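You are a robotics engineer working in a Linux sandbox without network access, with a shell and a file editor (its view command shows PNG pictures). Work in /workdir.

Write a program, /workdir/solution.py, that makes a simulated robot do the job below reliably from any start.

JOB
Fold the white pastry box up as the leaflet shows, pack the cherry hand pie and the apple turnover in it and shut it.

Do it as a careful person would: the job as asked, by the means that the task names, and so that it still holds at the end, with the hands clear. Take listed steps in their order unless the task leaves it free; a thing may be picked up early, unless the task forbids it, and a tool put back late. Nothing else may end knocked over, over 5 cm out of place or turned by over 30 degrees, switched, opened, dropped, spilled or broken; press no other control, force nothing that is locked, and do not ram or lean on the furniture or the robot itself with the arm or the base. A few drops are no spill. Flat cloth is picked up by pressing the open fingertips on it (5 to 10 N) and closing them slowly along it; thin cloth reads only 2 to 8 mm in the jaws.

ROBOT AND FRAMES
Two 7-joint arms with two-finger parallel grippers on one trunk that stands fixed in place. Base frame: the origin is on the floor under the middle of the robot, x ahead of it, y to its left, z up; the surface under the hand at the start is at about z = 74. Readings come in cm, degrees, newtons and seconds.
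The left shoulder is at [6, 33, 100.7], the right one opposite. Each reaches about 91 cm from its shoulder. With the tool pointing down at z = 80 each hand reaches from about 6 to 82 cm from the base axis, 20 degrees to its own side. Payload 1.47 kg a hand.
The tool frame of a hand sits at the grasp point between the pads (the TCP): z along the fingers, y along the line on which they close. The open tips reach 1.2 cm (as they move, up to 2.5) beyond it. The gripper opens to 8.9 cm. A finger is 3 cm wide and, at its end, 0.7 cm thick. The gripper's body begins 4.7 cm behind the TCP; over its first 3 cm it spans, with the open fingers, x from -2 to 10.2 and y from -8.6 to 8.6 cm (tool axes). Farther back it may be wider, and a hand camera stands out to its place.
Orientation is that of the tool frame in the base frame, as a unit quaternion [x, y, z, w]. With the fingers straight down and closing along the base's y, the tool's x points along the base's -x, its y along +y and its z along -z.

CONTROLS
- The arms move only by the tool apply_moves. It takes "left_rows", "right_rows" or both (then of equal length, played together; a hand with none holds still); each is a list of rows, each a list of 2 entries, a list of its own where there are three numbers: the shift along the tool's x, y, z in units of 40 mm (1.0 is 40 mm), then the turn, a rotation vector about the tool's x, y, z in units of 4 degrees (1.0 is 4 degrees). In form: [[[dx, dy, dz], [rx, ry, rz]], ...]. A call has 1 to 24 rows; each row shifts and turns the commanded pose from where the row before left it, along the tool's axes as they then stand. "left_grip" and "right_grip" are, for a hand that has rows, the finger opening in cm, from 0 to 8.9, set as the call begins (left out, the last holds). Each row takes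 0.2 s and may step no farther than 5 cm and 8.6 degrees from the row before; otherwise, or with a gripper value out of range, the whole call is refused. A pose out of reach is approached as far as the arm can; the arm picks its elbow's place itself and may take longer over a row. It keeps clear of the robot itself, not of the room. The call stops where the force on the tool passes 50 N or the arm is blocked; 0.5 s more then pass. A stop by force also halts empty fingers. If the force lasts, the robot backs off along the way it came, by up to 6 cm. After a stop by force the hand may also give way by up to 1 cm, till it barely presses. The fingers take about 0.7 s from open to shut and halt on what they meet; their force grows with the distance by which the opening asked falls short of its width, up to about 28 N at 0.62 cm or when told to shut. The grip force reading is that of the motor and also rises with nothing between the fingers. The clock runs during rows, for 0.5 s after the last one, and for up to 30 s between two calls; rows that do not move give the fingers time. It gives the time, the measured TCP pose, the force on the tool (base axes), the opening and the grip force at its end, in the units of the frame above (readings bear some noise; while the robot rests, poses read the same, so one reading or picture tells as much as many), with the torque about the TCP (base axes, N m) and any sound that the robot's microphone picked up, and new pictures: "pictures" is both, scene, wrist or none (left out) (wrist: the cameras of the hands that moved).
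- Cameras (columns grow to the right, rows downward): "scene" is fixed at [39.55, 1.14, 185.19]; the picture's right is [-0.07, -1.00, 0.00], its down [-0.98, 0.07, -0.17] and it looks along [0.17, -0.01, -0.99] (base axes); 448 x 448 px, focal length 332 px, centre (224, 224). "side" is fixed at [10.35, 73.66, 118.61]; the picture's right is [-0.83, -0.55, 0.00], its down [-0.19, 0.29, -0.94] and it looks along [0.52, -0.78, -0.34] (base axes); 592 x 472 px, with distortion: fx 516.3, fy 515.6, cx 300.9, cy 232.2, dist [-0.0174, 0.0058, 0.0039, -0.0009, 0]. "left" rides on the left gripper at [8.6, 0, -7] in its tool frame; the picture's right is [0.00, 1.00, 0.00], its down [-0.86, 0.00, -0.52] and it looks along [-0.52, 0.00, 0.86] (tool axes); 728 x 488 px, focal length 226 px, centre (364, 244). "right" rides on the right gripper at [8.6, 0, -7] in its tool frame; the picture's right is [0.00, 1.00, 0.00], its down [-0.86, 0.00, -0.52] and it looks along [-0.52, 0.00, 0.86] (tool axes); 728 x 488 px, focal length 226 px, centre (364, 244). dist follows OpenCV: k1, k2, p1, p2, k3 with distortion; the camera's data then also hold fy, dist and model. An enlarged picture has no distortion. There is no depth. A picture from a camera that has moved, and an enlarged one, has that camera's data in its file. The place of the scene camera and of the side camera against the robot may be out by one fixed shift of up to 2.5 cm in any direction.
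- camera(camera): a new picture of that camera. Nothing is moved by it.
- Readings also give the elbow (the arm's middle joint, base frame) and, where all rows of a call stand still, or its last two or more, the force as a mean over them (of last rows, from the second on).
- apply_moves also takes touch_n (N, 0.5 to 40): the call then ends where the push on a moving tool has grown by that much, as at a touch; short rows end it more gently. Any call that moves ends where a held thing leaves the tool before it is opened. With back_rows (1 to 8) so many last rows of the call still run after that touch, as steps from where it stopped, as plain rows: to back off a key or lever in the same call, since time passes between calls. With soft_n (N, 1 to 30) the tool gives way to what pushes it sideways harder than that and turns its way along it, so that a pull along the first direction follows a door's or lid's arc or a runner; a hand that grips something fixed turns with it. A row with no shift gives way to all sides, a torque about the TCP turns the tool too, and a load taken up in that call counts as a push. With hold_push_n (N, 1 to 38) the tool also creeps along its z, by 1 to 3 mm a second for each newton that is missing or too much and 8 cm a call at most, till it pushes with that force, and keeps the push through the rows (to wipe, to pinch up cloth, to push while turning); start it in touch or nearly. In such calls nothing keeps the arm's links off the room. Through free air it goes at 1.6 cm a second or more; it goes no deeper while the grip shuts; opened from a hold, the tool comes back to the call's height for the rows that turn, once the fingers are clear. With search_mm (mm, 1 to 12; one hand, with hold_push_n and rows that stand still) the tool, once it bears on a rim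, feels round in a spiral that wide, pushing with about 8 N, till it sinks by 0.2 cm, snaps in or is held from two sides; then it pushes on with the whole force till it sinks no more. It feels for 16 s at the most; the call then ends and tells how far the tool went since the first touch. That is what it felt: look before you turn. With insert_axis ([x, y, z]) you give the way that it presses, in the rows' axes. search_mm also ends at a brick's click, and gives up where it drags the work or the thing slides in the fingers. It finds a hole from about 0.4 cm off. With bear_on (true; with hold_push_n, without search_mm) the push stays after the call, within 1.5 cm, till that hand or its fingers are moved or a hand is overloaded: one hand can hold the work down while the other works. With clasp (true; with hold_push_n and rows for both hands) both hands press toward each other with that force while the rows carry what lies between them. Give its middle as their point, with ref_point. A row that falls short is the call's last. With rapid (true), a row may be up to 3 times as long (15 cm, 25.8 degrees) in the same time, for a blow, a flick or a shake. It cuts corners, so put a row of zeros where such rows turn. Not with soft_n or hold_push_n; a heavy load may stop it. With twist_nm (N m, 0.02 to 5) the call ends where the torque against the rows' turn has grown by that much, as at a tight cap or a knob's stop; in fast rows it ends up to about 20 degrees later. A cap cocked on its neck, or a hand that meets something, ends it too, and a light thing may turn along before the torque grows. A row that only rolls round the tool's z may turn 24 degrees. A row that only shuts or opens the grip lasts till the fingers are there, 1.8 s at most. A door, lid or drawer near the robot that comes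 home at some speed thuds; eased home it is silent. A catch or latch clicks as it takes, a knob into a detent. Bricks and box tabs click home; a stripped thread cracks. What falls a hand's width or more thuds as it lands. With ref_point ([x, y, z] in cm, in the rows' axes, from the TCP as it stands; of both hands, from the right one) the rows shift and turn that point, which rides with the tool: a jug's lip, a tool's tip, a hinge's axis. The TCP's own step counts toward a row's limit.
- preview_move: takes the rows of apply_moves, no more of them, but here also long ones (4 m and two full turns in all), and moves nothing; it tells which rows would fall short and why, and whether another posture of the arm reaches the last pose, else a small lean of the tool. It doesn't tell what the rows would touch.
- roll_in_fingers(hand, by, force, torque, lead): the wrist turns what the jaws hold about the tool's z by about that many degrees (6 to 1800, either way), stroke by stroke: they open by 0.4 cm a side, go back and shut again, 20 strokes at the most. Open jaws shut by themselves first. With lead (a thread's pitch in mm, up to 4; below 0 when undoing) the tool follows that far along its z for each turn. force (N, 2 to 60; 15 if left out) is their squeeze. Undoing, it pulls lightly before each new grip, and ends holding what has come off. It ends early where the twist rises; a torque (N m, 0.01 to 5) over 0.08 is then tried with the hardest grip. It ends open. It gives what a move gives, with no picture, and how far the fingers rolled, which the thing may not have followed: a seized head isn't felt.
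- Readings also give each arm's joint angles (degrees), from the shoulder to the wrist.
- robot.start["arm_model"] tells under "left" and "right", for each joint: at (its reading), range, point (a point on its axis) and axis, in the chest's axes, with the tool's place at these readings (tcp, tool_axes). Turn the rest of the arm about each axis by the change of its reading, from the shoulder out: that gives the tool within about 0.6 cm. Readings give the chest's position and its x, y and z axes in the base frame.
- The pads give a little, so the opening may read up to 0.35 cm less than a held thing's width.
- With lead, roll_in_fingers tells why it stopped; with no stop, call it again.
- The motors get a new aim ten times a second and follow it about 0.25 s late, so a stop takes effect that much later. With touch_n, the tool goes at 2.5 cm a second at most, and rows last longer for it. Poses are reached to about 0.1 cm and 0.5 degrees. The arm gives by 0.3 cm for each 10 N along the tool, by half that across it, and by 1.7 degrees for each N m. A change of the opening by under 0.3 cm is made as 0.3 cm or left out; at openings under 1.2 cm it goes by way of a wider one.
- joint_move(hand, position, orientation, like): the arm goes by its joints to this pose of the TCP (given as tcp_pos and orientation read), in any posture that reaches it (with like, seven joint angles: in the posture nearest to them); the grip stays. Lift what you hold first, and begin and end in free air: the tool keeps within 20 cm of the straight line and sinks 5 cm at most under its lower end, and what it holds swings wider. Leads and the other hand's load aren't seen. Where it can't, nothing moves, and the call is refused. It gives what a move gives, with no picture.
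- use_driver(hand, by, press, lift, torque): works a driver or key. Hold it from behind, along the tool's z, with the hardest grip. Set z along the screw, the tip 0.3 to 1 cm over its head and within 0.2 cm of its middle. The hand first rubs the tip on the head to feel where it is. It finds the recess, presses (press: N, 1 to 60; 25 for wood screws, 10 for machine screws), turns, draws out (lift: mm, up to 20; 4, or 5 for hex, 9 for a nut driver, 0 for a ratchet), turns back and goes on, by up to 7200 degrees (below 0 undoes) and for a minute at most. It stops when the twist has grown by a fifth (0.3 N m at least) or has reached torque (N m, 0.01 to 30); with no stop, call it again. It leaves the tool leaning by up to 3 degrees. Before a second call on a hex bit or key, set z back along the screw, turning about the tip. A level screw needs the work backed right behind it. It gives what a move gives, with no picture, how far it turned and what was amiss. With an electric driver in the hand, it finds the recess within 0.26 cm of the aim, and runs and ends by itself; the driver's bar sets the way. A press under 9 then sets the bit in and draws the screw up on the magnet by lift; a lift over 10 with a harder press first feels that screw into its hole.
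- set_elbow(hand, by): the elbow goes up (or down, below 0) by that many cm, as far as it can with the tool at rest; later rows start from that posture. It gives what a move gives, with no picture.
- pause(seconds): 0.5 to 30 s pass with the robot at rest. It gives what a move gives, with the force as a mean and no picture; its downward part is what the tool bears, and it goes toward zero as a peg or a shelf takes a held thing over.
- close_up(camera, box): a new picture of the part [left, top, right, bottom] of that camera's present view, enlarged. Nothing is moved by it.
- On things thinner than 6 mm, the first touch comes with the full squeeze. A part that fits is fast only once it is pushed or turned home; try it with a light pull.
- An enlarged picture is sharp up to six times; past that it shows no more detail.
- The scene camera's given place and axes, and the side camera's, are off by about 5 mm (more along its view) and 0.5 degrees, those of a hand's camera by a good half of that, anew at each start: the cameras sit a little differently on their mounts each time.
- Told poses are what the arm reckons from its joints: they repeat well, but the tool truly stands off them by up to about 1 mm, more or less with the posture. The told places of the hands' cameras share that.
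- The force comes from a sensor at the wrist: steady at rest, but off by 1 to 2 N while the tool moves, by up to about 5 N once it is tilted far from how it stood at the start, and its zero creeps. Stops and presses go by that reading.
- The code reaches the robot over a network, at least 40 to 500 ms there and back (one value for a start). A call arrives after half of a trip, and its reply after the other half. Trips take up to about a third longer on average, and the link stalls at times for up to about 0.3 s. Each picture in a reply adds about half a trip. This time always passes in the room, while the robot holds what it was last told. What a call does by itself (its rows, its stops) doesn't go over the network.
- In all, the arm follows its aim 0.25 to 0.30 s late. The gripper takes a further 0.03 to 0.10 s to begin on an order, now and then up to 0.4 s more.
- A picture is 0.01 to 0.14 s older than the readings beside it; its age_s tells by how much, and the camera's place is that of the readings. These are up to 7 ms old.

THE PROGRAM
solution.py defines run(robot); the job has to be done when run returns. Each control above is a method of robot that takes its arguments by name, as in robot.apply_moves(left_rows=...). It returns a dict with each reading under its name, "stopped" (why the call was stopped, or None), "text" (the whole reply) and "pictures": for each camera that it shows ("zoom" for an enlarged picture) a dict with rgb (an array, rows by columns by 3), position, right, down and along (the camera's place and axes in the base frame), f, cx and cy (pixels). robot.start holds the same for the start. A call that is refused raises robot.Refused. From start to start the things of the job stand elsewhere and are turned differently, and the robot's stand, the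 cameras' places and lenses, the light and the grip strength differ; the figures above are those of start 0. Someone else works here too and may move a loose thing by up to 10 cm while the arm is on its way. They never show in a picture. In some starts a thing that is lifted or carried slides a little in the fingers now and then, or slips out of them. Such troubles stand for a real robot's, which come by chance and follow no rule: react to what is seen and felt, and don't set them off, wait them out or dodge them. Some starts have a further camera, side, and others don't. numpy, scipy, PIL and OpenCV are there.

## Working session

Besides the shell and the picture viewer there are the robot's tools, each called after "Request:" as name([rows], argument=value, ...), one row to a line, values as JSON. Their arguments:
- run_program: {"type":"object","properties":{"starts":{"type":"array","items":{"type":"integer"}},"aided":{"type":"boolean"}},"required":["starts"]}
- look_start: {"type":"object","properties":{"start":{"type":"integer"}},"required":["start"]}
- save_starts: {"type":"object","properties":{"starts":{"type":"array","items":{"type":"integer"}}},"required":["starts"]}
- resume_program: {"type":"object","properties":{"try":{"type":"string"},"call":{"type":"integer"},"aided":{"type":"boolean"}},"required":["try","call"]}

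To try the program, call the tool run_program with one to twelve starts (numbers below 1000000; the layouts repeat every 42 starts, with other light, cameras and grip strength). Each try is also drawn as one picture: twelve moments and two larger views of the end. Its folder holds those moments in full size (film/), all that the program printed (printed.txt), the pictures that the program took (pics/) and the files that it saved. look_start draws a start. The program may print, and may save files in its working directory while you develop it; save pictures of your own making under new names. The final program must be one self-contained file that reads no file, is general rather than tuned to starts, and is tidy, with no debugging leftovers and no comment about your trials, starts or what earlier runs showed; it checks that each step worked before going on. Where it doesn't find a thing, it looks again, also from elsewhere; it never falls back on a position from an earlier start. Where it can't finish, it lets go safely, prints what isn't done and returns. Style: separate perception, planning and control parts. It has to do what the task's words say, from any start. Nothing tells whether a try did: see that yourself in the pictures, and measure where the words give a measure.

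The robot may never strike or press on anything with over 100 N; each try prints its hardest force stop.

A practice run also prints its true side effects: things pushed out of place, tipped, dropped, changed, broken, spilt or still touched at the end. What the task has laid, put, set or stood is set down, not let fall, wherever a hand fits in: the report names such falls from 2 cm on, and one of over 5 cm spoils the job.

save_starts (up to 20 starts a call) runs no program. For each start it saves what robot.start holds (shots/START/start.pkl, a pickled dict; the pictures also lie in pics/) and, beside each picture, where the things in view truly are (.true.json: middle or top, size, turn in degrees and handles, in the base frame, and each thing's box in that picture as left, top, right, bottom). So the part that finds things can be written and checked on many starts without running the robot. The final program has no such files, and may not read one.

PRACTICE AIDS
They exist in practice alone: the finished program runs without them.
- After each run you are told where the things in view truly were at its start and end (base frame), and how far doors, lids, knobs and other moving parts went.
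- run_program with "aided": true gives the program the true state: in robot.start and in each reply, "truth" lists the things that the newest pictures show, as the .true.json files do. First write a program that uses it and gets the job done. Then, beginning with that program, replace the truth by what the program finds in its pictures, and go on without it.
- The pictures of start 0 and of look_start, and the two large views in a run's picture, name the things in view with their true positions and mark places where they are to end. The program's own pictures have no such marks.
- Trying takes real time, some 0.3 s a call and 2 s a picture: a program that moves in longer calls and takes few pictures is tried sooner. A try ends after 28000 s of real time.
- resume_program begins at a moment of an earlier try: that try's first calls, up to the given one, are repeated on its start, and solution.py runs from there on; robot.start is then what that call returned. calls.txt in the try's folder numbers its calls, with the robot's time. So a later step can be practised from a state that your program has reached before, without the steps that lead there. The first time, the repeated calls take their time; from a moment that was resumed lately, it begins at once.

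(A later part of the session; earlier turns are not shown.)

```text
truly, at the start (base frame, cm): white pastry box middle [52.7, 4.6, 74.1], turned 27.0 degrees; cherry hand pie middle [55.4, 42.8, 75.0], turned 33.0 degrees; white pastry box inside top [52.6, 4.7, 74.2], turned 27.0 degrees; apple turnover middle [50.9, -39.9, 75.0], turned -81.0 degrees; white pastry box left front ear middle [47.3, -11.1, 74.1], turned to -0.0 degrees (shut 90.0, open 0.0); white pastry box right lid wing middle [51.9, 30.4, 74.1], turned to 0.0 degrees (shut 90.0, open 0.0); white pastry box right back ear middle [58.0, 20.3, 74.1], turned to 0.0 degrees (shut 90.0, open 0.0); white pastry box left side middle [42.1, -0.7, 74.1], turned to 0.0 degrees (shut 90.0, open 0.0); white pastry box front wall middle [57.9, -5.8, 74.1], turned to -0.0 degrees (shut 90.0, open 0.0); white pastry box wall top middle [59.2, -8.4, 74.1], turned to -0.0 degrees (shut 90.0, open 0.0); white pastry box inner wall middle [60.5, -11.0, 74.1], turned to -0.0 degrees (shut 90.0, open 0.0); white pastry box lid middle [42.4, 25.2, 74.1], turned to 0.0 degrees (shut 90.0, open 0.0); white pastry box back wall middle [47.4, 15.1, 74.1], turned to -0.0 degrees (shut 90.0, open 0.0); white pastry box right side middle [63.2, 9.9, 74.1], turned to 0.0 degrees (shut 90.0, open 0.0); leaflet middle [83.7, 13.0, 87.3], turned -84.0 degrees; white pastry box lid flap middle [37.5, 34.9, 74.1], turned to 0.0 degrees (shut 90.0, open 0.0)
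truly, at the end (base frame, cm): white pastry box middle [43.8, -6.1, 74.1], turned 0.0 degrees; cherry hand pie middle [47.4, -6.6, 75.2], turned 91.0 degrees; white pastry box inside top [43.8, -6.0, 74.2], turned 0.0 degrees; apple turnover middle [40.2, -6.9, 75.2], turned -90.0 degrees; white pastry box wall top middle [43.9, -14.8, 79.5], turned to 86.3 degrees (shut 90.0, open 0.0); white pastry box back wall middle [43.7, 3.0, 76.8], turned to 87.9 degrees (shut 90.0, open 0.0); white pastry box front wall middle [43.9, -15.1, 76.8], turned to 89.5 degrees (shut 90.0, open 0.0); white pastry box left back ear middle [37.6, 2.6, 76.7], turned to 89.8 degrees (shut 90.0, open 0.0); white pastry box inner wall middle [43.9, -14.5, 76.9], turned to 92.9 degrees (shut 90.0, open 0.0); white pastry box lid flap middle [43.9, -14.2, 76.8], turned to 86.4 degrees (shut 90.0, open 0.0); white pastry box left front ear middle [37.8, -14.9, 76.7], turned to 89.6 degrees (shut 90.0, open 0.0); white pastry box right back ear middle [50.0, 2.7, 76.8], turned to 89.5 degrees (shut 90.0, open 0.0); white pastry box right front ear middle [50.0, -14.8, 76.8], turned to 89.6 degrees (shut 90.0, open 0.0); white pastry box lid middle [43.8, -5.5, 79.3], turned to 93.5 degrees (shut 90.0, open 0.0); white pastry box left lid wing middle [35.2, -5.9, 77.1], turned to 94.2 degrees (shut 90.0, open 0.0); white pastry box left side middle [34.8, -6.1, 76.8], turned to 91.1 degrees (shut 90.0, open 0.0)
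truly, parts that move: white pastry box left front ear turns from 90 (shut) to 0 (open) degrees: -0 at the start, -78.7 to 148.7 on the way, 89.6 at the end; white pastry box right lid wing turns from 90 (shut) to 0 (open) degrees: 0 at the start, 0 to 171.4 on the way, 95.8 at the end; white pastry box right back ear turns from 90 (shut) to 0 (open) degrees: 0 at the start, -76.4 to 165.8 on the way, 89.5 at the end; white pastry box left side turns from 90 (shut) to 0 (open) degrees: 0 at the start, 0 to 164.6 on the way, 91.1 at the end; white pastry box front wall turns from 90 (shut) to 0 (open) degrees: -0 at the start, -0 to 90.5 on the way, 89.5 at the end; white pastry box wall top turns from 90 (shut) to 0 (open) degrees: -0 at the start, -0.4 to 89.6 on the way, 86.3 at the end; white pastry box inner wall turns from 90 (shut) to 0 (open) degrees: -0 at the start, -0.8 to 140.4 on the way, 92.9 at the end; white pastry box lid turns from 90 (shut) to 0 (open) degrees: 0 at the start, -2.3 to 93.5 on the way, 93.5 at the end
The box is folded, packed and shut.

start 40: the program ran to its end; ended at 1092 s after 513 calls; force stops 0; side effects: none; picture: runs/078_start40/film.png
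truly, at the start (base frame, cm): white pastry box middle [63.6, -3.7, 74.1], turned 35.0 degrees; cherry hand pie middle [74.2, 30.4, 75.0], turned 90.0 degrees; white pastry box inside top [63.5, -3.6, 74.2], turned 35.0 degrees; apple turnover middle [75.6, -32.0, 75.0], turned -165.0 degrees
truly, at the end (base frame, cm): white pastry box middle [47.9, -2.0, 74.1], turned 1.0 degrees; cherry hand pie middle [51.6, -2.7, 75.2], turned 91.0 degrees; white pastry box inside top [47.9, -1.8, 74.2], turned 1.0 degrees; apple turnover middle [44.3, -2.8, 75.2], turned 91.0 degrees; white pastry box wall top middle [48.1, -10.7, 79.5], turned to 85.5 degrees (shut 90.0, open 0.0); white pastry box back wall middle [47.8, 7.1, 76.8], turned to 87.9 degrees (shut 90.0, open 0.0); white pastry box front wall middle [48.1, -10.9, 76.8], turned to 89.5 degrees (shut 90.0, open 0.0); white pastry box inner wall middle [48.1, -10.4, 76.9], turned to 93.8 degrees (shut 90.0, open 0.0); white pastry box left back ear middle [41.7, 6.7, 76.7], turned to 89.9 degrees (shut 90.0, open 0.0); white pastry box lid flap middle [48.1, -10.1, 76.9], turned to 86.8 degrees (shut 90.0, open 0.0); white pastry box left front ear middle [42.0, -10.8, 76.7], turned to 89.6 degrees (shut 90.0, open 0.0); white pastry box right back ear middle [54.1, 6.9, 76.8], turned to 89.6 degrees (shut 90.0, open 0.0); white pastry box right front ear middle [54.3, -10.6, 76.8], turned to 89.6 degrees (shut 90.0, open 0.0); white pastry box lid middle [47.9, -1.4, 79.4], turned to 93.1 degrees (shut 90.0, open 0.0); white pastry box left lid wing middle [39.4, -1.9, 77.2], turned to 94.9 degrees (shut 90.0, open 0.0); white pastry box left side middle [38.9, -2.1, 76.8], turned to 91.2 degrees (shut 90.0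, open 0.0)
truly, parts that move: white pastry box lid flap turns from 90 (shut) to 0 (open) degrees: 0 at the start, 0 to 110.2 on the way, 86.8 at the end; white pastry box lid turns from 90 (shut) to 0 (open) degrees: 0 at the start, -2.3 to 93.1 on the way, 93.1 at the end; white pastry box right lid wing turns from 90 (shut) to 0 (open) degrees: 0 at the start, 0 to 172 on the way, 95.5 at the end; white pastry box left front ear turns from 90 (shut) to 0 (open) degrees: -0 at the start, -78.1 to 148.1 on the way, 89.6 at the end; white pastry box left lid wing turns from 90 (shut) to 0 (open) degrees: 0 at the start, 0 to 171.9 on the way, 94.9 at the end; white pastry box left side turns from 90 (shut) to 0 (open) degrees: 0 at the start, -0.1 to 164.4 on the way, 91.2 at the end; white pastry box back wall turns from 90 (shut) to 0 (open) degrees: -0 at the start, -0 to 90.5 on the way, 87.9 at the end; white pastry box left back ear turns from 90 (shut) to 0 (open) degrees: 0 at the start, -82 to 167.6 on the way, 89.9 at the end
The apple turnover was not carried all the way, as it slipped out of the fingers.
The apple turnover was not carried all the way, as it slipped out of the fingers.
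The box is folded, packed and shut.

start 41: the program ran to its end; ended at 928 s after 452 calls; force stops 0; side effects: none; picture: runs/078_start41/film.png
truly, at the start (base frame, cm): white pastry box middle [64.3, -0.5, 74.1], turned 18.0 degrees; cherry hand pie middle [80.1, 39.2, 75.0], turned -49.0 degrees; white pastry box inside top [64.3, -0.4, 74.2], turned 18.0 degrees; apple turnover middle [71.5, -39.8, 75.0], turned 13.0 degrees; white pastry box left front ear middle [56.7, -15.2, 74.1], turned to -0.0 degrees (shut 90.0, open 0.0); white pastry box inner wall middle [69.7, -17.2, 74.1], turned to -0.0 degrees (shut 90.0, open 0.0); white pastry box wall top middle [68.8, -14.4, 74.1], turned to -0.0 degrees (shut 90.0, open 0.0); white pastry box front wall middle [67.9, -11.6, 74.1], turned to -0.0 degrees (shut 90.0, open 0.0); white pastry box left side middle [53.1, -4.1, 74.1], turned to 0.0 degrees (shut 90.0, open 0.0); white pastry box right front ear middle [79.1, -8.0, 74.1], turned to -0.0 degrees (shut 90.0, open 0.0); white pastry box right side middle [75.6, 3.1, 74.1], turned to 0.0 degrees (shut 90.0, open 0.0); white pastry box left back ear middle [49.6, 6.9, 74.1], turned to 0.0 degrees (shut 90.0, open 0.0); white pastry box back wall middle [60.8, 10.6, 74.1], turned to -0.0 degrees (shut 90.0, open 0.0)
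truly, at the end (base frame, cm): white pastry box middle [52.2, 2.5, 74.1], turned 4.0 degrees; cherry hand pie middle [55.7, 2.2, 75.2], turned -86.0 degrees; white pastry box inside top [52.2, 2.6, 74.2], turned 4.0 degrees; apple turnover middle [48.5, 1.5, 75.2], turned -86.0 degrees; white pastry box wall top middle [52.8, -6.3, 79.5], turned to 86.2 degrees (shut 90.0, open 0.0); white pastry box back wall middle [51.6, 11.5, 76.8], turned to 87.9 degrees (shut 90.0, open 0.0); white pastry box front wall middle [52.8, -6.5, 76.8], turned to 89.5 degrees (shut 90.0, open 0.0); white pastry box inner wall middle [52.7, -6.0, 76.9], turned to 93.0 degrees (shut 90.0, open 0.0); white pastry box left back ear middle [45.3, 10.8, 76.8], turned to 89.6 degrees (shut 90.0, open 0.0); white pastry box lid flap middle [52.7, -5.6, 77.0], turned to 87.0 degrees (shut 90.0, open 0.0); white pastry box left front ear middle [46.6, -6.7, 76.8], turned to 89.6 degrees (shut 90.0, open 0.0); white pastry box right back ear middle [57.8, 11.6, 76.8], turned to 89.6 degrees (shut 90.0, open 0.0); white pastry box right front ear middle [58.9, -5.8, 76.8], turned to 89.6 degrees (shut 90.0, open 0.0); white pastry box lid middle [52.1, 3.0, 79.4], turned to 92.9 degrees (shut 90.0, open 0.0); white pastry box left lid wing middle [43.6, 2.1, 77.2], turned to 94.2 degrees (shut 90.0, open 0.0); white pastry box left side middle [43.1, 1.9, 76.8], turned to 89.3 degrees (shut 90.0, open 0.0)
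truly, parts that move: white pastry box left front ear turns from 90 (shut) to 0 (open) degrees: -0 at the start, -76.6 to 148.8 on the way, 89.6 at the end; white pastry box inner wall turns from 90 (shut) to 0 (open) degrees: -0 at the start, -4.7 to 133.7 on the way, 93 at the end; white pastry box wall top turns from 90 (shut) to 0 (open) degrees: -0 at the start, -3.9 to 89.6 on the way, 86.2 at the end; white pastry box front wall turns from 90 (shut) to 0 (open) degrees: -0 at the start, -0 to 90.5 on the way, 89.5 at the end; white pastry box left side turns from 90 (shut) to 0 (open) degrees: 0 at the start, 0 to 163.9 on the way, 89.3 at the end; white pastry box right front ear turns from 90 (shut) to 0 (open) degrees: -0 at the start, -73.9 to 145.2 on the way, 89.6 at the end; white pastry box right side turns from 90 (shut) to 0 (open) degrees: 0 at the start, 0 to 163 on the way, 89.3 at the end; white pastry box left back ear turns from 90 (shut) to 0 (open) degrees: 0 at the start, -80.3 to 166.2 on the way, 89.6 at the end
Trying again, as the left hand did not get where it was sent.
The box is folded, packed and shut.
```

```bash
cd /workdir; cat src/*.py | cmp - solution.py && echo same; wc -l solution.py; ls runs | tail -14; for s in 37 34 40; do echo "== $s"; cat runs/078_start$s/printed.txt | head -60; done
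```

```text
same
2047 solution.py
076_start28
077_start28
078_start30
078_start31
078_start32
078_start33
078_start34
078_start35
078_start36
078_start37
078_start38
078_start39
078_start40
078_start41
== 37
The views of the blank do not agree; the cameras are taken as told.
Trying again, as the left hand did not get where it was sent.
Trying again, as the left hand did not get where it was sent.
Stopped, as the tabs do not click home. Not done: locking the inner wall; raising the back wall; folding the lid's wings and flap; standing the lid up; packing the cherry hand pie; packing the apple turnover; shutting the box.
== 34
The apple turnover was not carried all the way, as it slipped out of the fingers.
The box is folded, packed and shut.
== 40
The apple turnover was not carried all the way, as it slipped out of the fingers.
The apple turnover was not carried all the way, as it slipped out of the fingers.
The box is folded, packed and shut.
```

View /workdir/runs/078_start37/film.png

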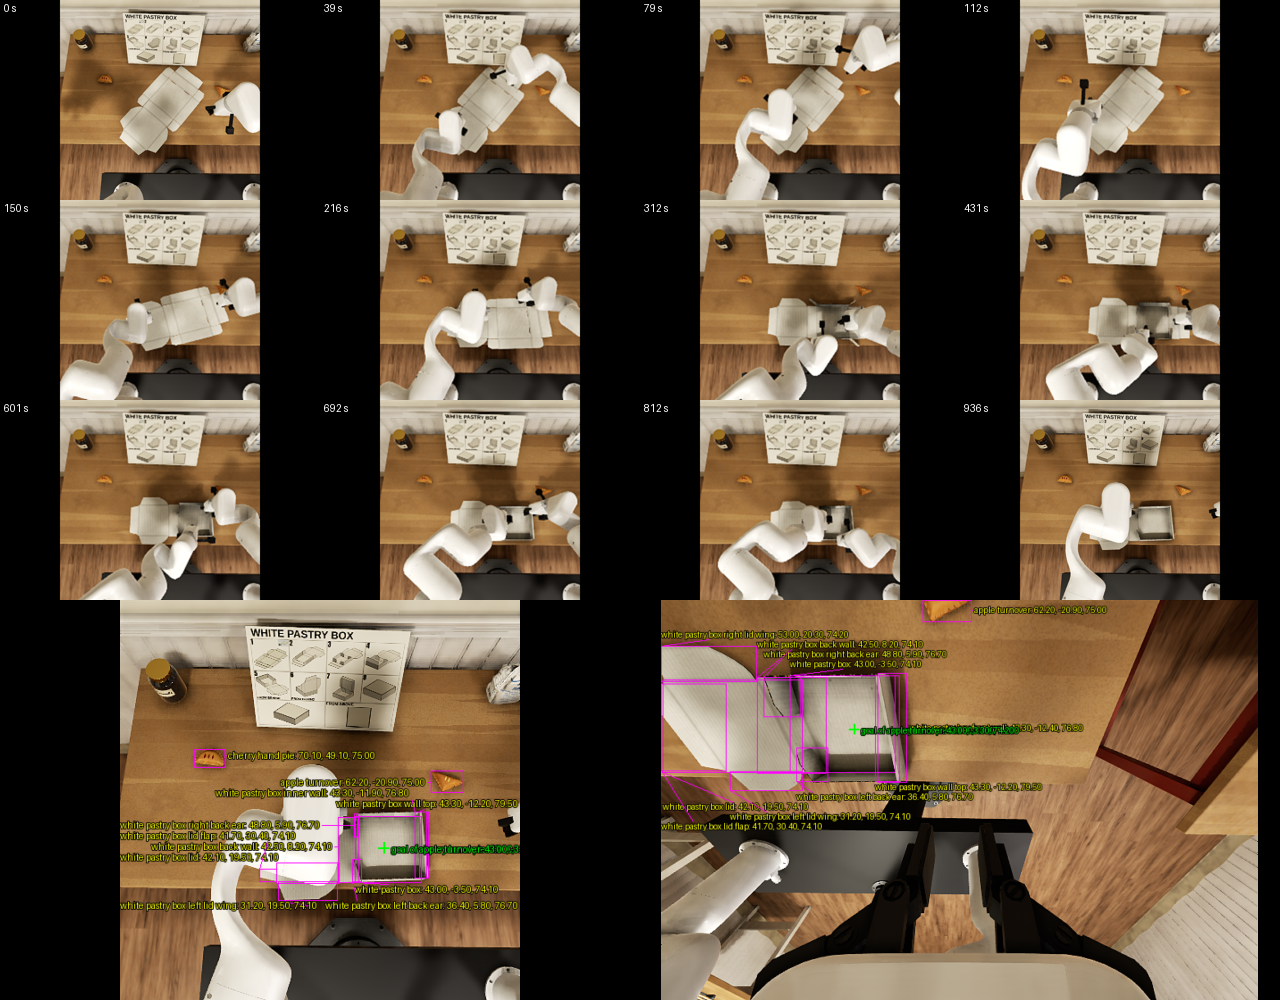

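```bash
cd /workdir; cp -r src dev/src_backup_f; cp solution.py dev/solution_078.py; wc -l src/*; cat src/a_head.py src/b_control.py
```

```text
  186 src/a_head.py
  269 src/b_control.py
  380 src/c1_model.py
  121 src/c2_pastry.py
  369 src/d_plan.py
  722 src/e_job.py
 2047 total
"""Fold the pastry box as the leaflet shows, pack both pastries and shut it.

The file has five parts: geometry, control of the arms, perception, planning
of the finger paths, and the job itself.  Lengths are in cm, angles in degrees.
"""
import re
from collections import namedtuple

import cv2
import numpy as np
from scipy import ndimage
from scipy.spatial.distance import cdist
from scipy.spatial.transform import Rotation


class Trouble(Exception):
    """A step cannot be done or did not work."""


# ======================================================================
# Geometry
# ======================================================================

UP = np.array([0.0, 0.0, 1.0])
AHEAD = np.array([1.0, 0.0, 0.0])
TABLE_HEIGHT = 74.0

# The shut fingers form a blade; its end lies this far beyond the TCP.
TIP = 2.45
BLADE_HALF_WIDTH = 1.5
FINGER_THICKNESS = 0.65

# The blank, in its own frame: u across it, v from the front wall to the lid.
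CARD = 0.16
HALF_U, HALF_V = 9.1, 8.97
SIDE_HEIGHT, WALL_HEIGHT = 5.45, 5.4
EAR_V = 8.71
RIM, INNER_HEIGHT = 0.48, 5.3
LID_LENGTH, LID_HALF_U = 17.2, 8.75
WING_HEIGHT, FLAP_HEIGHT = 4.7, 4.6
LID_V = HALF_V + WALL_HEIGHT
FLAP_V = LID_V + LID_LENGTH

NEAR, FAR = -1, 1
FRONT, BACK = -1, 1
SIDE = {NEAR: "near side", FAR: "far side"}
WING = {NEAR: "near wing", FAR: "far wing"}
EAR = {(NEAR, FRONT): "near front ear", (FAR, FRONT): "far front ear",
       (NEAR, BACK): "near back ear", (FAR, BACK): "far back ear"}
CREASES = [*SIDE.values(), *EAR.values(), "front wall", "rim", "inner wall",
           "back wall", "lid", "flap", *WING.values()]
TRAY = {*SIDE.values(), EAR[NEAR, FRONT], EAR[FAR, FRONT], "front wall", "rim", "inner wall"}

PIE, TURNOVER = "cherry hand pie", "apple turnover"
ARC = np.radians(np.linspace(0.0, 180.0, 13))
OUTLINES = {PIE: np.stack([4.65 * np.cos(ARC), 4.9 * np.sin(ARC) - 2.45], axis=1),
            TURNOVER: np.array([(4.75, -2.0), (0.4, 2.55), (-0.4, 2.55), (-4.75, -2.0), (-4.4, -2.55), (4.4, -2.55)])}


def unit(vector):
    vector = np.asarray(vector, float)
    return vector / np.linalg.norm(vector)


def level(vector):
    return np.array([vector[0], vector[1], 0.0])


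def sind(angle):
    return np.sin(np.radians(angle))


def cosd(angle):
    return np.cos(np.radians(angle))


def wrap(angle):
    return (angle + 180.0) % 360.0 - 180.0


def bearing(vector):
    return np.degrees(np.arctan2(vector[1], vector[0]))


def compass(angle):
    return np.array([cosd(angle), sind(angle), 0.0])


def turn(axis, angle):
    return Rotation.from_rotvec(unit(axis) * np.radians(angle)).as_matrix()


def rotvec(first, second):
    """The turn from one orientation to another, in the axes of the first."""
    return np.degrees(Rotation.from_matrix(first.T @ second).as_rotvec())


def aim(fingers, camera):
    """Tool axes with the fingers along one direction and the camera on the side of another."""
    z = unit(fingers)
    x = unit(np.asarray(camera, float) - z * np.dot(camera, z))
    return np.stack([x, np.cross(z, x), z], axis=1)


def leaning(away, tilt):
    """The way the fingers point when the hand leans off to one side."""
    return -UP * cosd(tilt) - unit(away) * sind(tilt)


def pose_at(point, axes, spot=(0.0, 0.0, TIP)):
    """The tool pose that puts a spot of the tool (tool axes) on a point."""
    return np.asarray(point, float) - axes @ np.asarray(spot, float), axes


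def shifted(pose, shift):
    return pose[0] + np.asarray(shift, float), pose[1]


def swung(pose, point, axis, angle):
    """A pose after a turn about a line."""
    rotation = turn(axis, angle)
    return point + rotation @ (pose[0] - point), rotation @ pose[1]


def hand_bulk(pose, gap):
    """Balls (centre, radius) that cover a hand."""
    position, axes = pose
    jaw = gap / 2
    balls = [((0.0, sign * y, z), radius) for sign in (1, -1)
             for y, z, radius in ((jaw + 0.2, 1.2, 1.9), (jaw + 0.5, -0.8, 2.1), (jaw + 1.2, -3.0, 2.4),
                                  (2.8 + 0.7 * jaw, -6.0, 3.0))]
    balls += [((x, 0.0, z), radius) for x, z, radius in ((4.5, -8.0, 2.5), (8.6, -8.0, 3.3), (0.0, -8.0, 4.6),
                                                          (0.0, -12.0, 5.0), (0.0, -16.0, 5.2), (0.0, -20.0, 6.0))]
    return [(position + axes @ centre, radius) for centre, radius in balls]


class Box:
    """Where the box lies and how far each crease is folded.

    Its u axis points away from the robot, v to the lid and w up from the table.
    """

    def __init__(self, origin, heading, angles=None):
        self.origin = np.array(origin, float)
        self.heading = wrap(heading)
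        self.angles = dict(angles or dict.fromkeys(CREASES, 0.0))
        self.sense = 1 if self.heading > 0 else -1
        self.v = compass(heading)
        self.u = self.sense * np.cross(self.v, UP)
        self.axes = np.stack([self.u, self.v, UP], axis=1)

    def at(self, u, v, w=0.0):
        return self.origin + self.along(u, v, w)

    def along(self, u, v, w=0.0):
        return self.axes @ np.array([u, v, w], float)

    def rising(self, angle):
        """The direction of a panel that has turned up from v by an angle."""
        return self.along(0.0, cosd(angle), sind(angle))

    def local(self, points):
        return (np.asarray(points, float) - self.origin) @ self.axes

    def folded(self, angles):
        """This box, with some creases at other angles."""
        return Box(self.origin, self.heading, {**self.angles, **angles})

    def towards(self, goal, share=1.0):
        """This box, moved a share of the way to where another lies."""
        return Box(self.origin + share * (goal.origin - self.origin),
                   self.heading + share * wrap(goal.heading - self.heading), self.angles)

    def offset(self, other):
        """How far and by what angle another box lies from this one."""
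        return np.linalg.norm(level(other.origin - self.origin)), abs(wrap(other.heading - self.heading))


class Pastry(namedtuple("Pastry", "name centre direction")):
    """A pastry on the table; its straight side runs along `direction`, with the rest of it to the left."""

    @property
    def outline(self):
        return self.centre + OUTLINES[self.name] @ np.array([self.direction, np.cross(UP, self.direction)])


# ======================================================================
# Control
# ======================================================================

STILL = [[0.0, 0.0, 0.0], [0.0, 0.0, 0.0]]
MAX_ROWS = 24
FAST, STEADY, SLOW = 4.5, 1.3, 0.6
SIDEWAYS_GIVE = 0.06
SQUASH = 0.47
FAINT_GRIP, LIGHT_GRIP = 0.7, 2.4
WRIST_LENGTH, ARM_REACH = 26.7, 68.5


class Arm:
    """One arm: its readings, and moves given as tool poses in the base frame."""

    def __init__(self, body, name, side):
        self.body, self.name, self.side = body, name, side
        self.shoulder = np.array([6.0, 33.0 * side, 100.7])

    def reading(self, key):
        return self.body.readings[f"{self.name}_{key}"]

    @property
    def pose(self):
        return (np.array(self.reading("tcp_pos"), float),
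                Rotation.from_quat(self.reading("orientation")).as_matrix())

    @property
    def tip(self):
        position, axes = self.pose
        return position + TIP * axes[:, 2]

    @property
    def force(self):
        return np.array(self.reading("ft_force"), float)

    @property
    def gap(self):
        return self.reading("finger_gap")

    @property
    def squeeze(self):
        return self.reading("grasp_force")

    def bulk(self):
        """Balls (centre, radius) that cover the hand and the arm."""
        position, axes = self.pose
        wrist, elbow = position - 25.0 * axes[:, 2], np.array(self.reading("elbow"), float)
        links = [*np.linspace(wrist, elbow, 8), *np.linspace(elbow, self.shoulder, 6)]
        return hand_bulk(self.pose, self.gap) + [(point, 8.5) for point in links]

    def reach(self, point):
        """The level distance of a point from the shoulder."""
        return np.linalg.norm(level(point - self.shoulder))

    def within_reach(self, pose):
        """A pose, drawn in towards the shoulder as far as the arm's length asks for."""
        wrist = pose[0] - WRIST_LENGTH * pose[1][:, 2] - self.shoulder
        excess = np.linalg.norm(level(wrist)) - np.sqrt(ARM_REACH ** 2 - wrist[2] ** 2)
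        return shifted(pose, -max(0.0, excess) * unit(level(wrist)))

    def raised(self, pose, height):
        """A pose that lies at a height at least."""
        return self.within_reach(shifted(pose, (height - pose[0][2]) * UP)) if height > pose[0][2] else pose

    def twist(self, position, axes):
        """How far the camera is turned from the way in which the arm reaches out."""
        upright = Rotation.align_vectors([-UP], [axes[:, 2]])[0].as_matrix()
        return wrap(bearing(upright @ axes[:, 0]) - bearing(position - 20.0 * axes[:, 2] - self.shoulder))

    def glide(self, start, goal):
        """A straight way between two poses on which the wrist turns clear of its stop."""
        wrist = self.side * self.reading("joint angles")[6]
        twists = [wrist + wrap(self.twist(*start) - wrist), self.twist(*goal)]
        count = 1 + int(max(np.linalg.norm(goal[0] - start[0]) / 13.0, abs(twists[1] - twists[0]) / 24.0))
        path = []
        for share in np.arange(1, count) / count:
            position = (1 - share) * start[0] + share * goal[0]
            axes = aim((1 - share) * start[1][:, 2] + share * goal[1][:, 2], AHEAD)
            miss = (1 - share) * twists[0] + share * twists[1] - self.twist(position, axes)
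            path.append((position, axes @ turn(UP, -miss)))
        return path + [goal]

    def route(self, goal, height):
        """A way to a pose by way of a safe height."""
        rise = self.raised(self.pose, height)
        return [rise, *self.glide(rise, self.raised(goal, height)), goal]

    @property
    def wrist_bent_back(self):
        return self.reading("joint angles")[5] < 10.0

    @property
    def contorted(self):
        angles = self.reading("joint angles")
        return self.wrist_bent_back or abs(angles[2]) > 70.0 or abs(angles[4]) > 70.0

    def straighten(self, pose):
        """Go to a pose in free air by the joints, so that the elbow ends up and the wrist is not flipped."""
        position, axes = pose
        outward = bearing(position - 20.0 * axes[:, 2] - self.shoulder)
        like = [-self.side * outward, 15.0, 0.0, 100.0, 0.0, 70.0, self.side * self.twist(*pose)]
        try:
            self.body.call("joint_move", hand=self.name, position=position.tolist(),
                           orientation=Rotation.from_matrix(axes).as_quat().tolist(), like=[float(a) for a in like])
        except Trouble as trouble:
            print(f"The {self.name} arm keeps its posture, as {trouble}.")

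    def raise_elbow(self, drift):
        """Bring the elbow back up if it has drifted sideways by more than some angle."""
        if abs(self.reading("joint angles")[2]) > drift:
            self.body.call("set_elbow", hand=self.name, by=20.0)

    def move(self, path, step=FAST, grip=None, **options):
        """Follow a pose or a list of poses.  Returns whether a touch ended the move."""
        path = [path] if isinstance(path, tuple) else path
        return self.body.move({self: path}, step, {self: grip}, **options)

    def shift(self, shift, step=FAST, **options):
        return self.move(shifted(self.pose, shift), step, **options)

    def approach(self, goal):
        self.body.approach({self: goal})

    def travel(self, goal, height, grip=None):
        """Go to a pose through free air; from the height of the walls on, the hand feels its way straight down."""
        above = shifted(goal, max(1.5, TABLE_HEIGHT + 9.5 - goal[0][2]) * UP)
        self.move(self.route(above, height), grip=grip)
        self.approach(goal)

    def lower(self, height):
        """Lower a load till it touches or the hand is at a height.  Returns whether it got about that far."""
        self.shift((height - self.pose[0][2]) * UP, SLOW, touch_n=2.5)
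        return self.pose[0][2] < height + 1.5

    def stay(self, rows=1, grip=None, **options):
        """Stand still for some rows, to work the fingers or to press."""
        if grip is not None:
            options[f"{self.name}_grip"] = grip
        self.body.call("apply_moves", **{f"{self.name}_rows": [STILL] * rows}, **options)

    def close_gently(self, width):
        """Close the jaws in small steps on a soft thing of some width.  Returns whether they hold it.

        They stop as soon as they bear lightly, and never squash it by more than it can take.
        """
        for gap in width - SQUASH + 0.3 * np.arange(5, 0, -1):
            self.stay(2, grip=float(gap))
            if self.squeeze > LIGHT_GRIP:
                self.stay(5)
                if self.squeeze > LIGHT_GRIP:
                    return True
        self.stay(2, grip=float(width - SQUASH))
        self.stay(5)
        return self.holds()

    def holds(self):
        """Whether the jaws bear on something; a faint reading is taken again."""
        for _ in range(2):
            if self.squeeze < FAINT_GRIP:
                self.stay(2)
        return self.squeeze >= FAINT_GRIP

    def bear(self, force):
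        """Press on what lies just under the fingers and stay pressing, with the sideways push eased off."""
        self.stay(4, hold_push_n=force)
        self.shift(SIDEWAYS_GIVE * level(self.force), settle=2, hold_push_n=force, bear_on=True)


class Body:
    """The robot: its two arms, its cameras and its newest readings."""

    def __init__(self, robot):
        self.robot = robot
        self.readings = dict(robot.start)
        self.clicks = 0
        self.table_corner = None
        self.left, self.right = Arm(self, "left", 1), Arm(self, "right", -1)
        self.arms = (self.left, self.right)

    def call(self, control, **arguments):
        try:
            reply = getattr(self.robot, control)(**arguments)
        except self.robot.Refused as refusal:
            raise Trouble(f"the robot refused a call: {refusal}") from refusal
        self.readings.update(reply)
        self.clicks += sum(line.count("click") for line in reply["text"].splitlines() if line.startswith("heard"))
        return reply

    def picture(self, camera):
        return self.call("camera", camera=camera)["pictures"][camera]

    def withdraw(self, goals, height):
        """Take some hands, with their fingers shut, to poses high over the work."""
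        for arm, goal in goals.items():
            if arm.wrist_bent_back:
                arm.move(arm.raised(arm.pose, goal[0][2]))
                arm.straighten(goal)
        self.move({arm: arm.route(goal, height) for arm, goal in goals.items()}, grips=dict.fromkeys(goals, 0.0))
        for arm, goal in goals.items():
            if arm.contorted:
                arm.straighten(goal)
            arm.raise_elbow(35.0)

    def approach(self, goals):
        """Go slowly to poses close by, without running into anything."""
        if self.move({arm: [goal] for arm, goal in goals.items()}, SLOW, touch_n=10.0):
            raise Trouble("something is in the fingers' way")

    @staticmethod
    def stops_along(paths, step):
        """Poses one row apart that lead each arm through its path, all arms in step."""
        stops, now = [], {arm: arm.pose for arm in paths}
        for index in range(max(len(path) for path in paths.values())):
            goals = {arm: path[min(index, len(path) - 1)] for arm, path in paths.items()}
            legs = {arm: (goals[arm][0] - now[arm][0], rotvec(now[arm][1], goals[arm][1])) for arm in paths}
            parts = int(np.ceil(max(max(np.linalg.norm(shift) / step, np.linalg.norm(spin) / 8.4)
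                                    for shift, spin in legs.values()) - 0.01))
            for share in np.arange(1, parts + 1) / max(parts, 1):
                stops.append({arm: (now[arm][0] + share * shift,
                                    now[arm][1] @ Rotation.from_rotvec(np.radians(share * spin)).as_matrix())
                              for arm, (shift, spin) in legs.items()})
            if parts:
                now = goals
        return stops

    def meets_table(self, pose):
        """Whether the fingers would be in the table, whose near upper corner (x, z) is known once it is felt."""
        edge, top = self.table_corner or (np.inf, 0.0)
        corners = [pose[0] + pose[1] @ (x, 0.0, TIP) for x in (-BLADE_HALF_WIDTH, BLADE_HALF_WIDTH)]
        return any(x > edge - 0.1 and z < top - 0.4 for x, _, z in corners)

    @staticmethod
    def row(start, goal):
        return [(start[1].T @ (goal[0] - start[0]) / 4.0).tolist(), (rotvec(start[1], goal[1]) / 4.0).tolist()]

    def move(self, paths, step=FAST, grips=None, settle=0, loaded=False, **options):
        """Move one arm or both.  Returns whether a touch ended the move.

        A call stops when the fingers lose touch with what they held, and the move then
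        goes on.  A `loaded` hand is checked for its load after each call.
        """
        stops = [{arm: arm.pose for arm in paths}, *self.stops_along(paths, step)]
        if "hold_push_n" not in options and any(self.meets_table(pose) for stop in stops[1:] for pose in stop.values()):
            raise Trouble("the fingers would meet the table")
        stops += stops[-1:] * max(settle, 2 - len(stops))
        options.update({f"{arm.name}_grip": gap for arm, gap in (grips or {}).items() if gap is not None})
        for first in range(0, len(stops) - 1, MAX_ROWS):
            part = stops[first:first + MAX_ROWS + 1]
            rows = {f"{arm.name}_rows": [self.row(a[arm], b[arm]) for a, b in zip(part, part[1:])] for arm in paths}
            stopped = self.call("apply_moves", **rows, **options)["stopped"]
            if stopped and "as much as was asked" in stopped:
                return True
            if loaded and not all(arm.holds() for arm in paths):
                raise Trouble("it slipped out of the fingers")
            if stopped and "left the tool" in stopped:
                row = re.search(r"row (\d+)", stopped)
                rest = stops[first + (int(row.group(1)) if row else len(part) - 1):]
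                return self.move({arm: [stop[arm] for stop in rest] for arm in paths}, step,
                                 settle=settle, loaded=loaded, **options)
            if stopped:
                raise Trouble(f"a move was stopped: {stopped}")
        for arm, path in paths.items():
            if "hold_push_n" not in options and np.linalg.norm(arm.pose[0] - path[-1][0]) > 2.0:
                raise Trouble(f"the {arm.name} hand did not get where it was sent")
        return False
```

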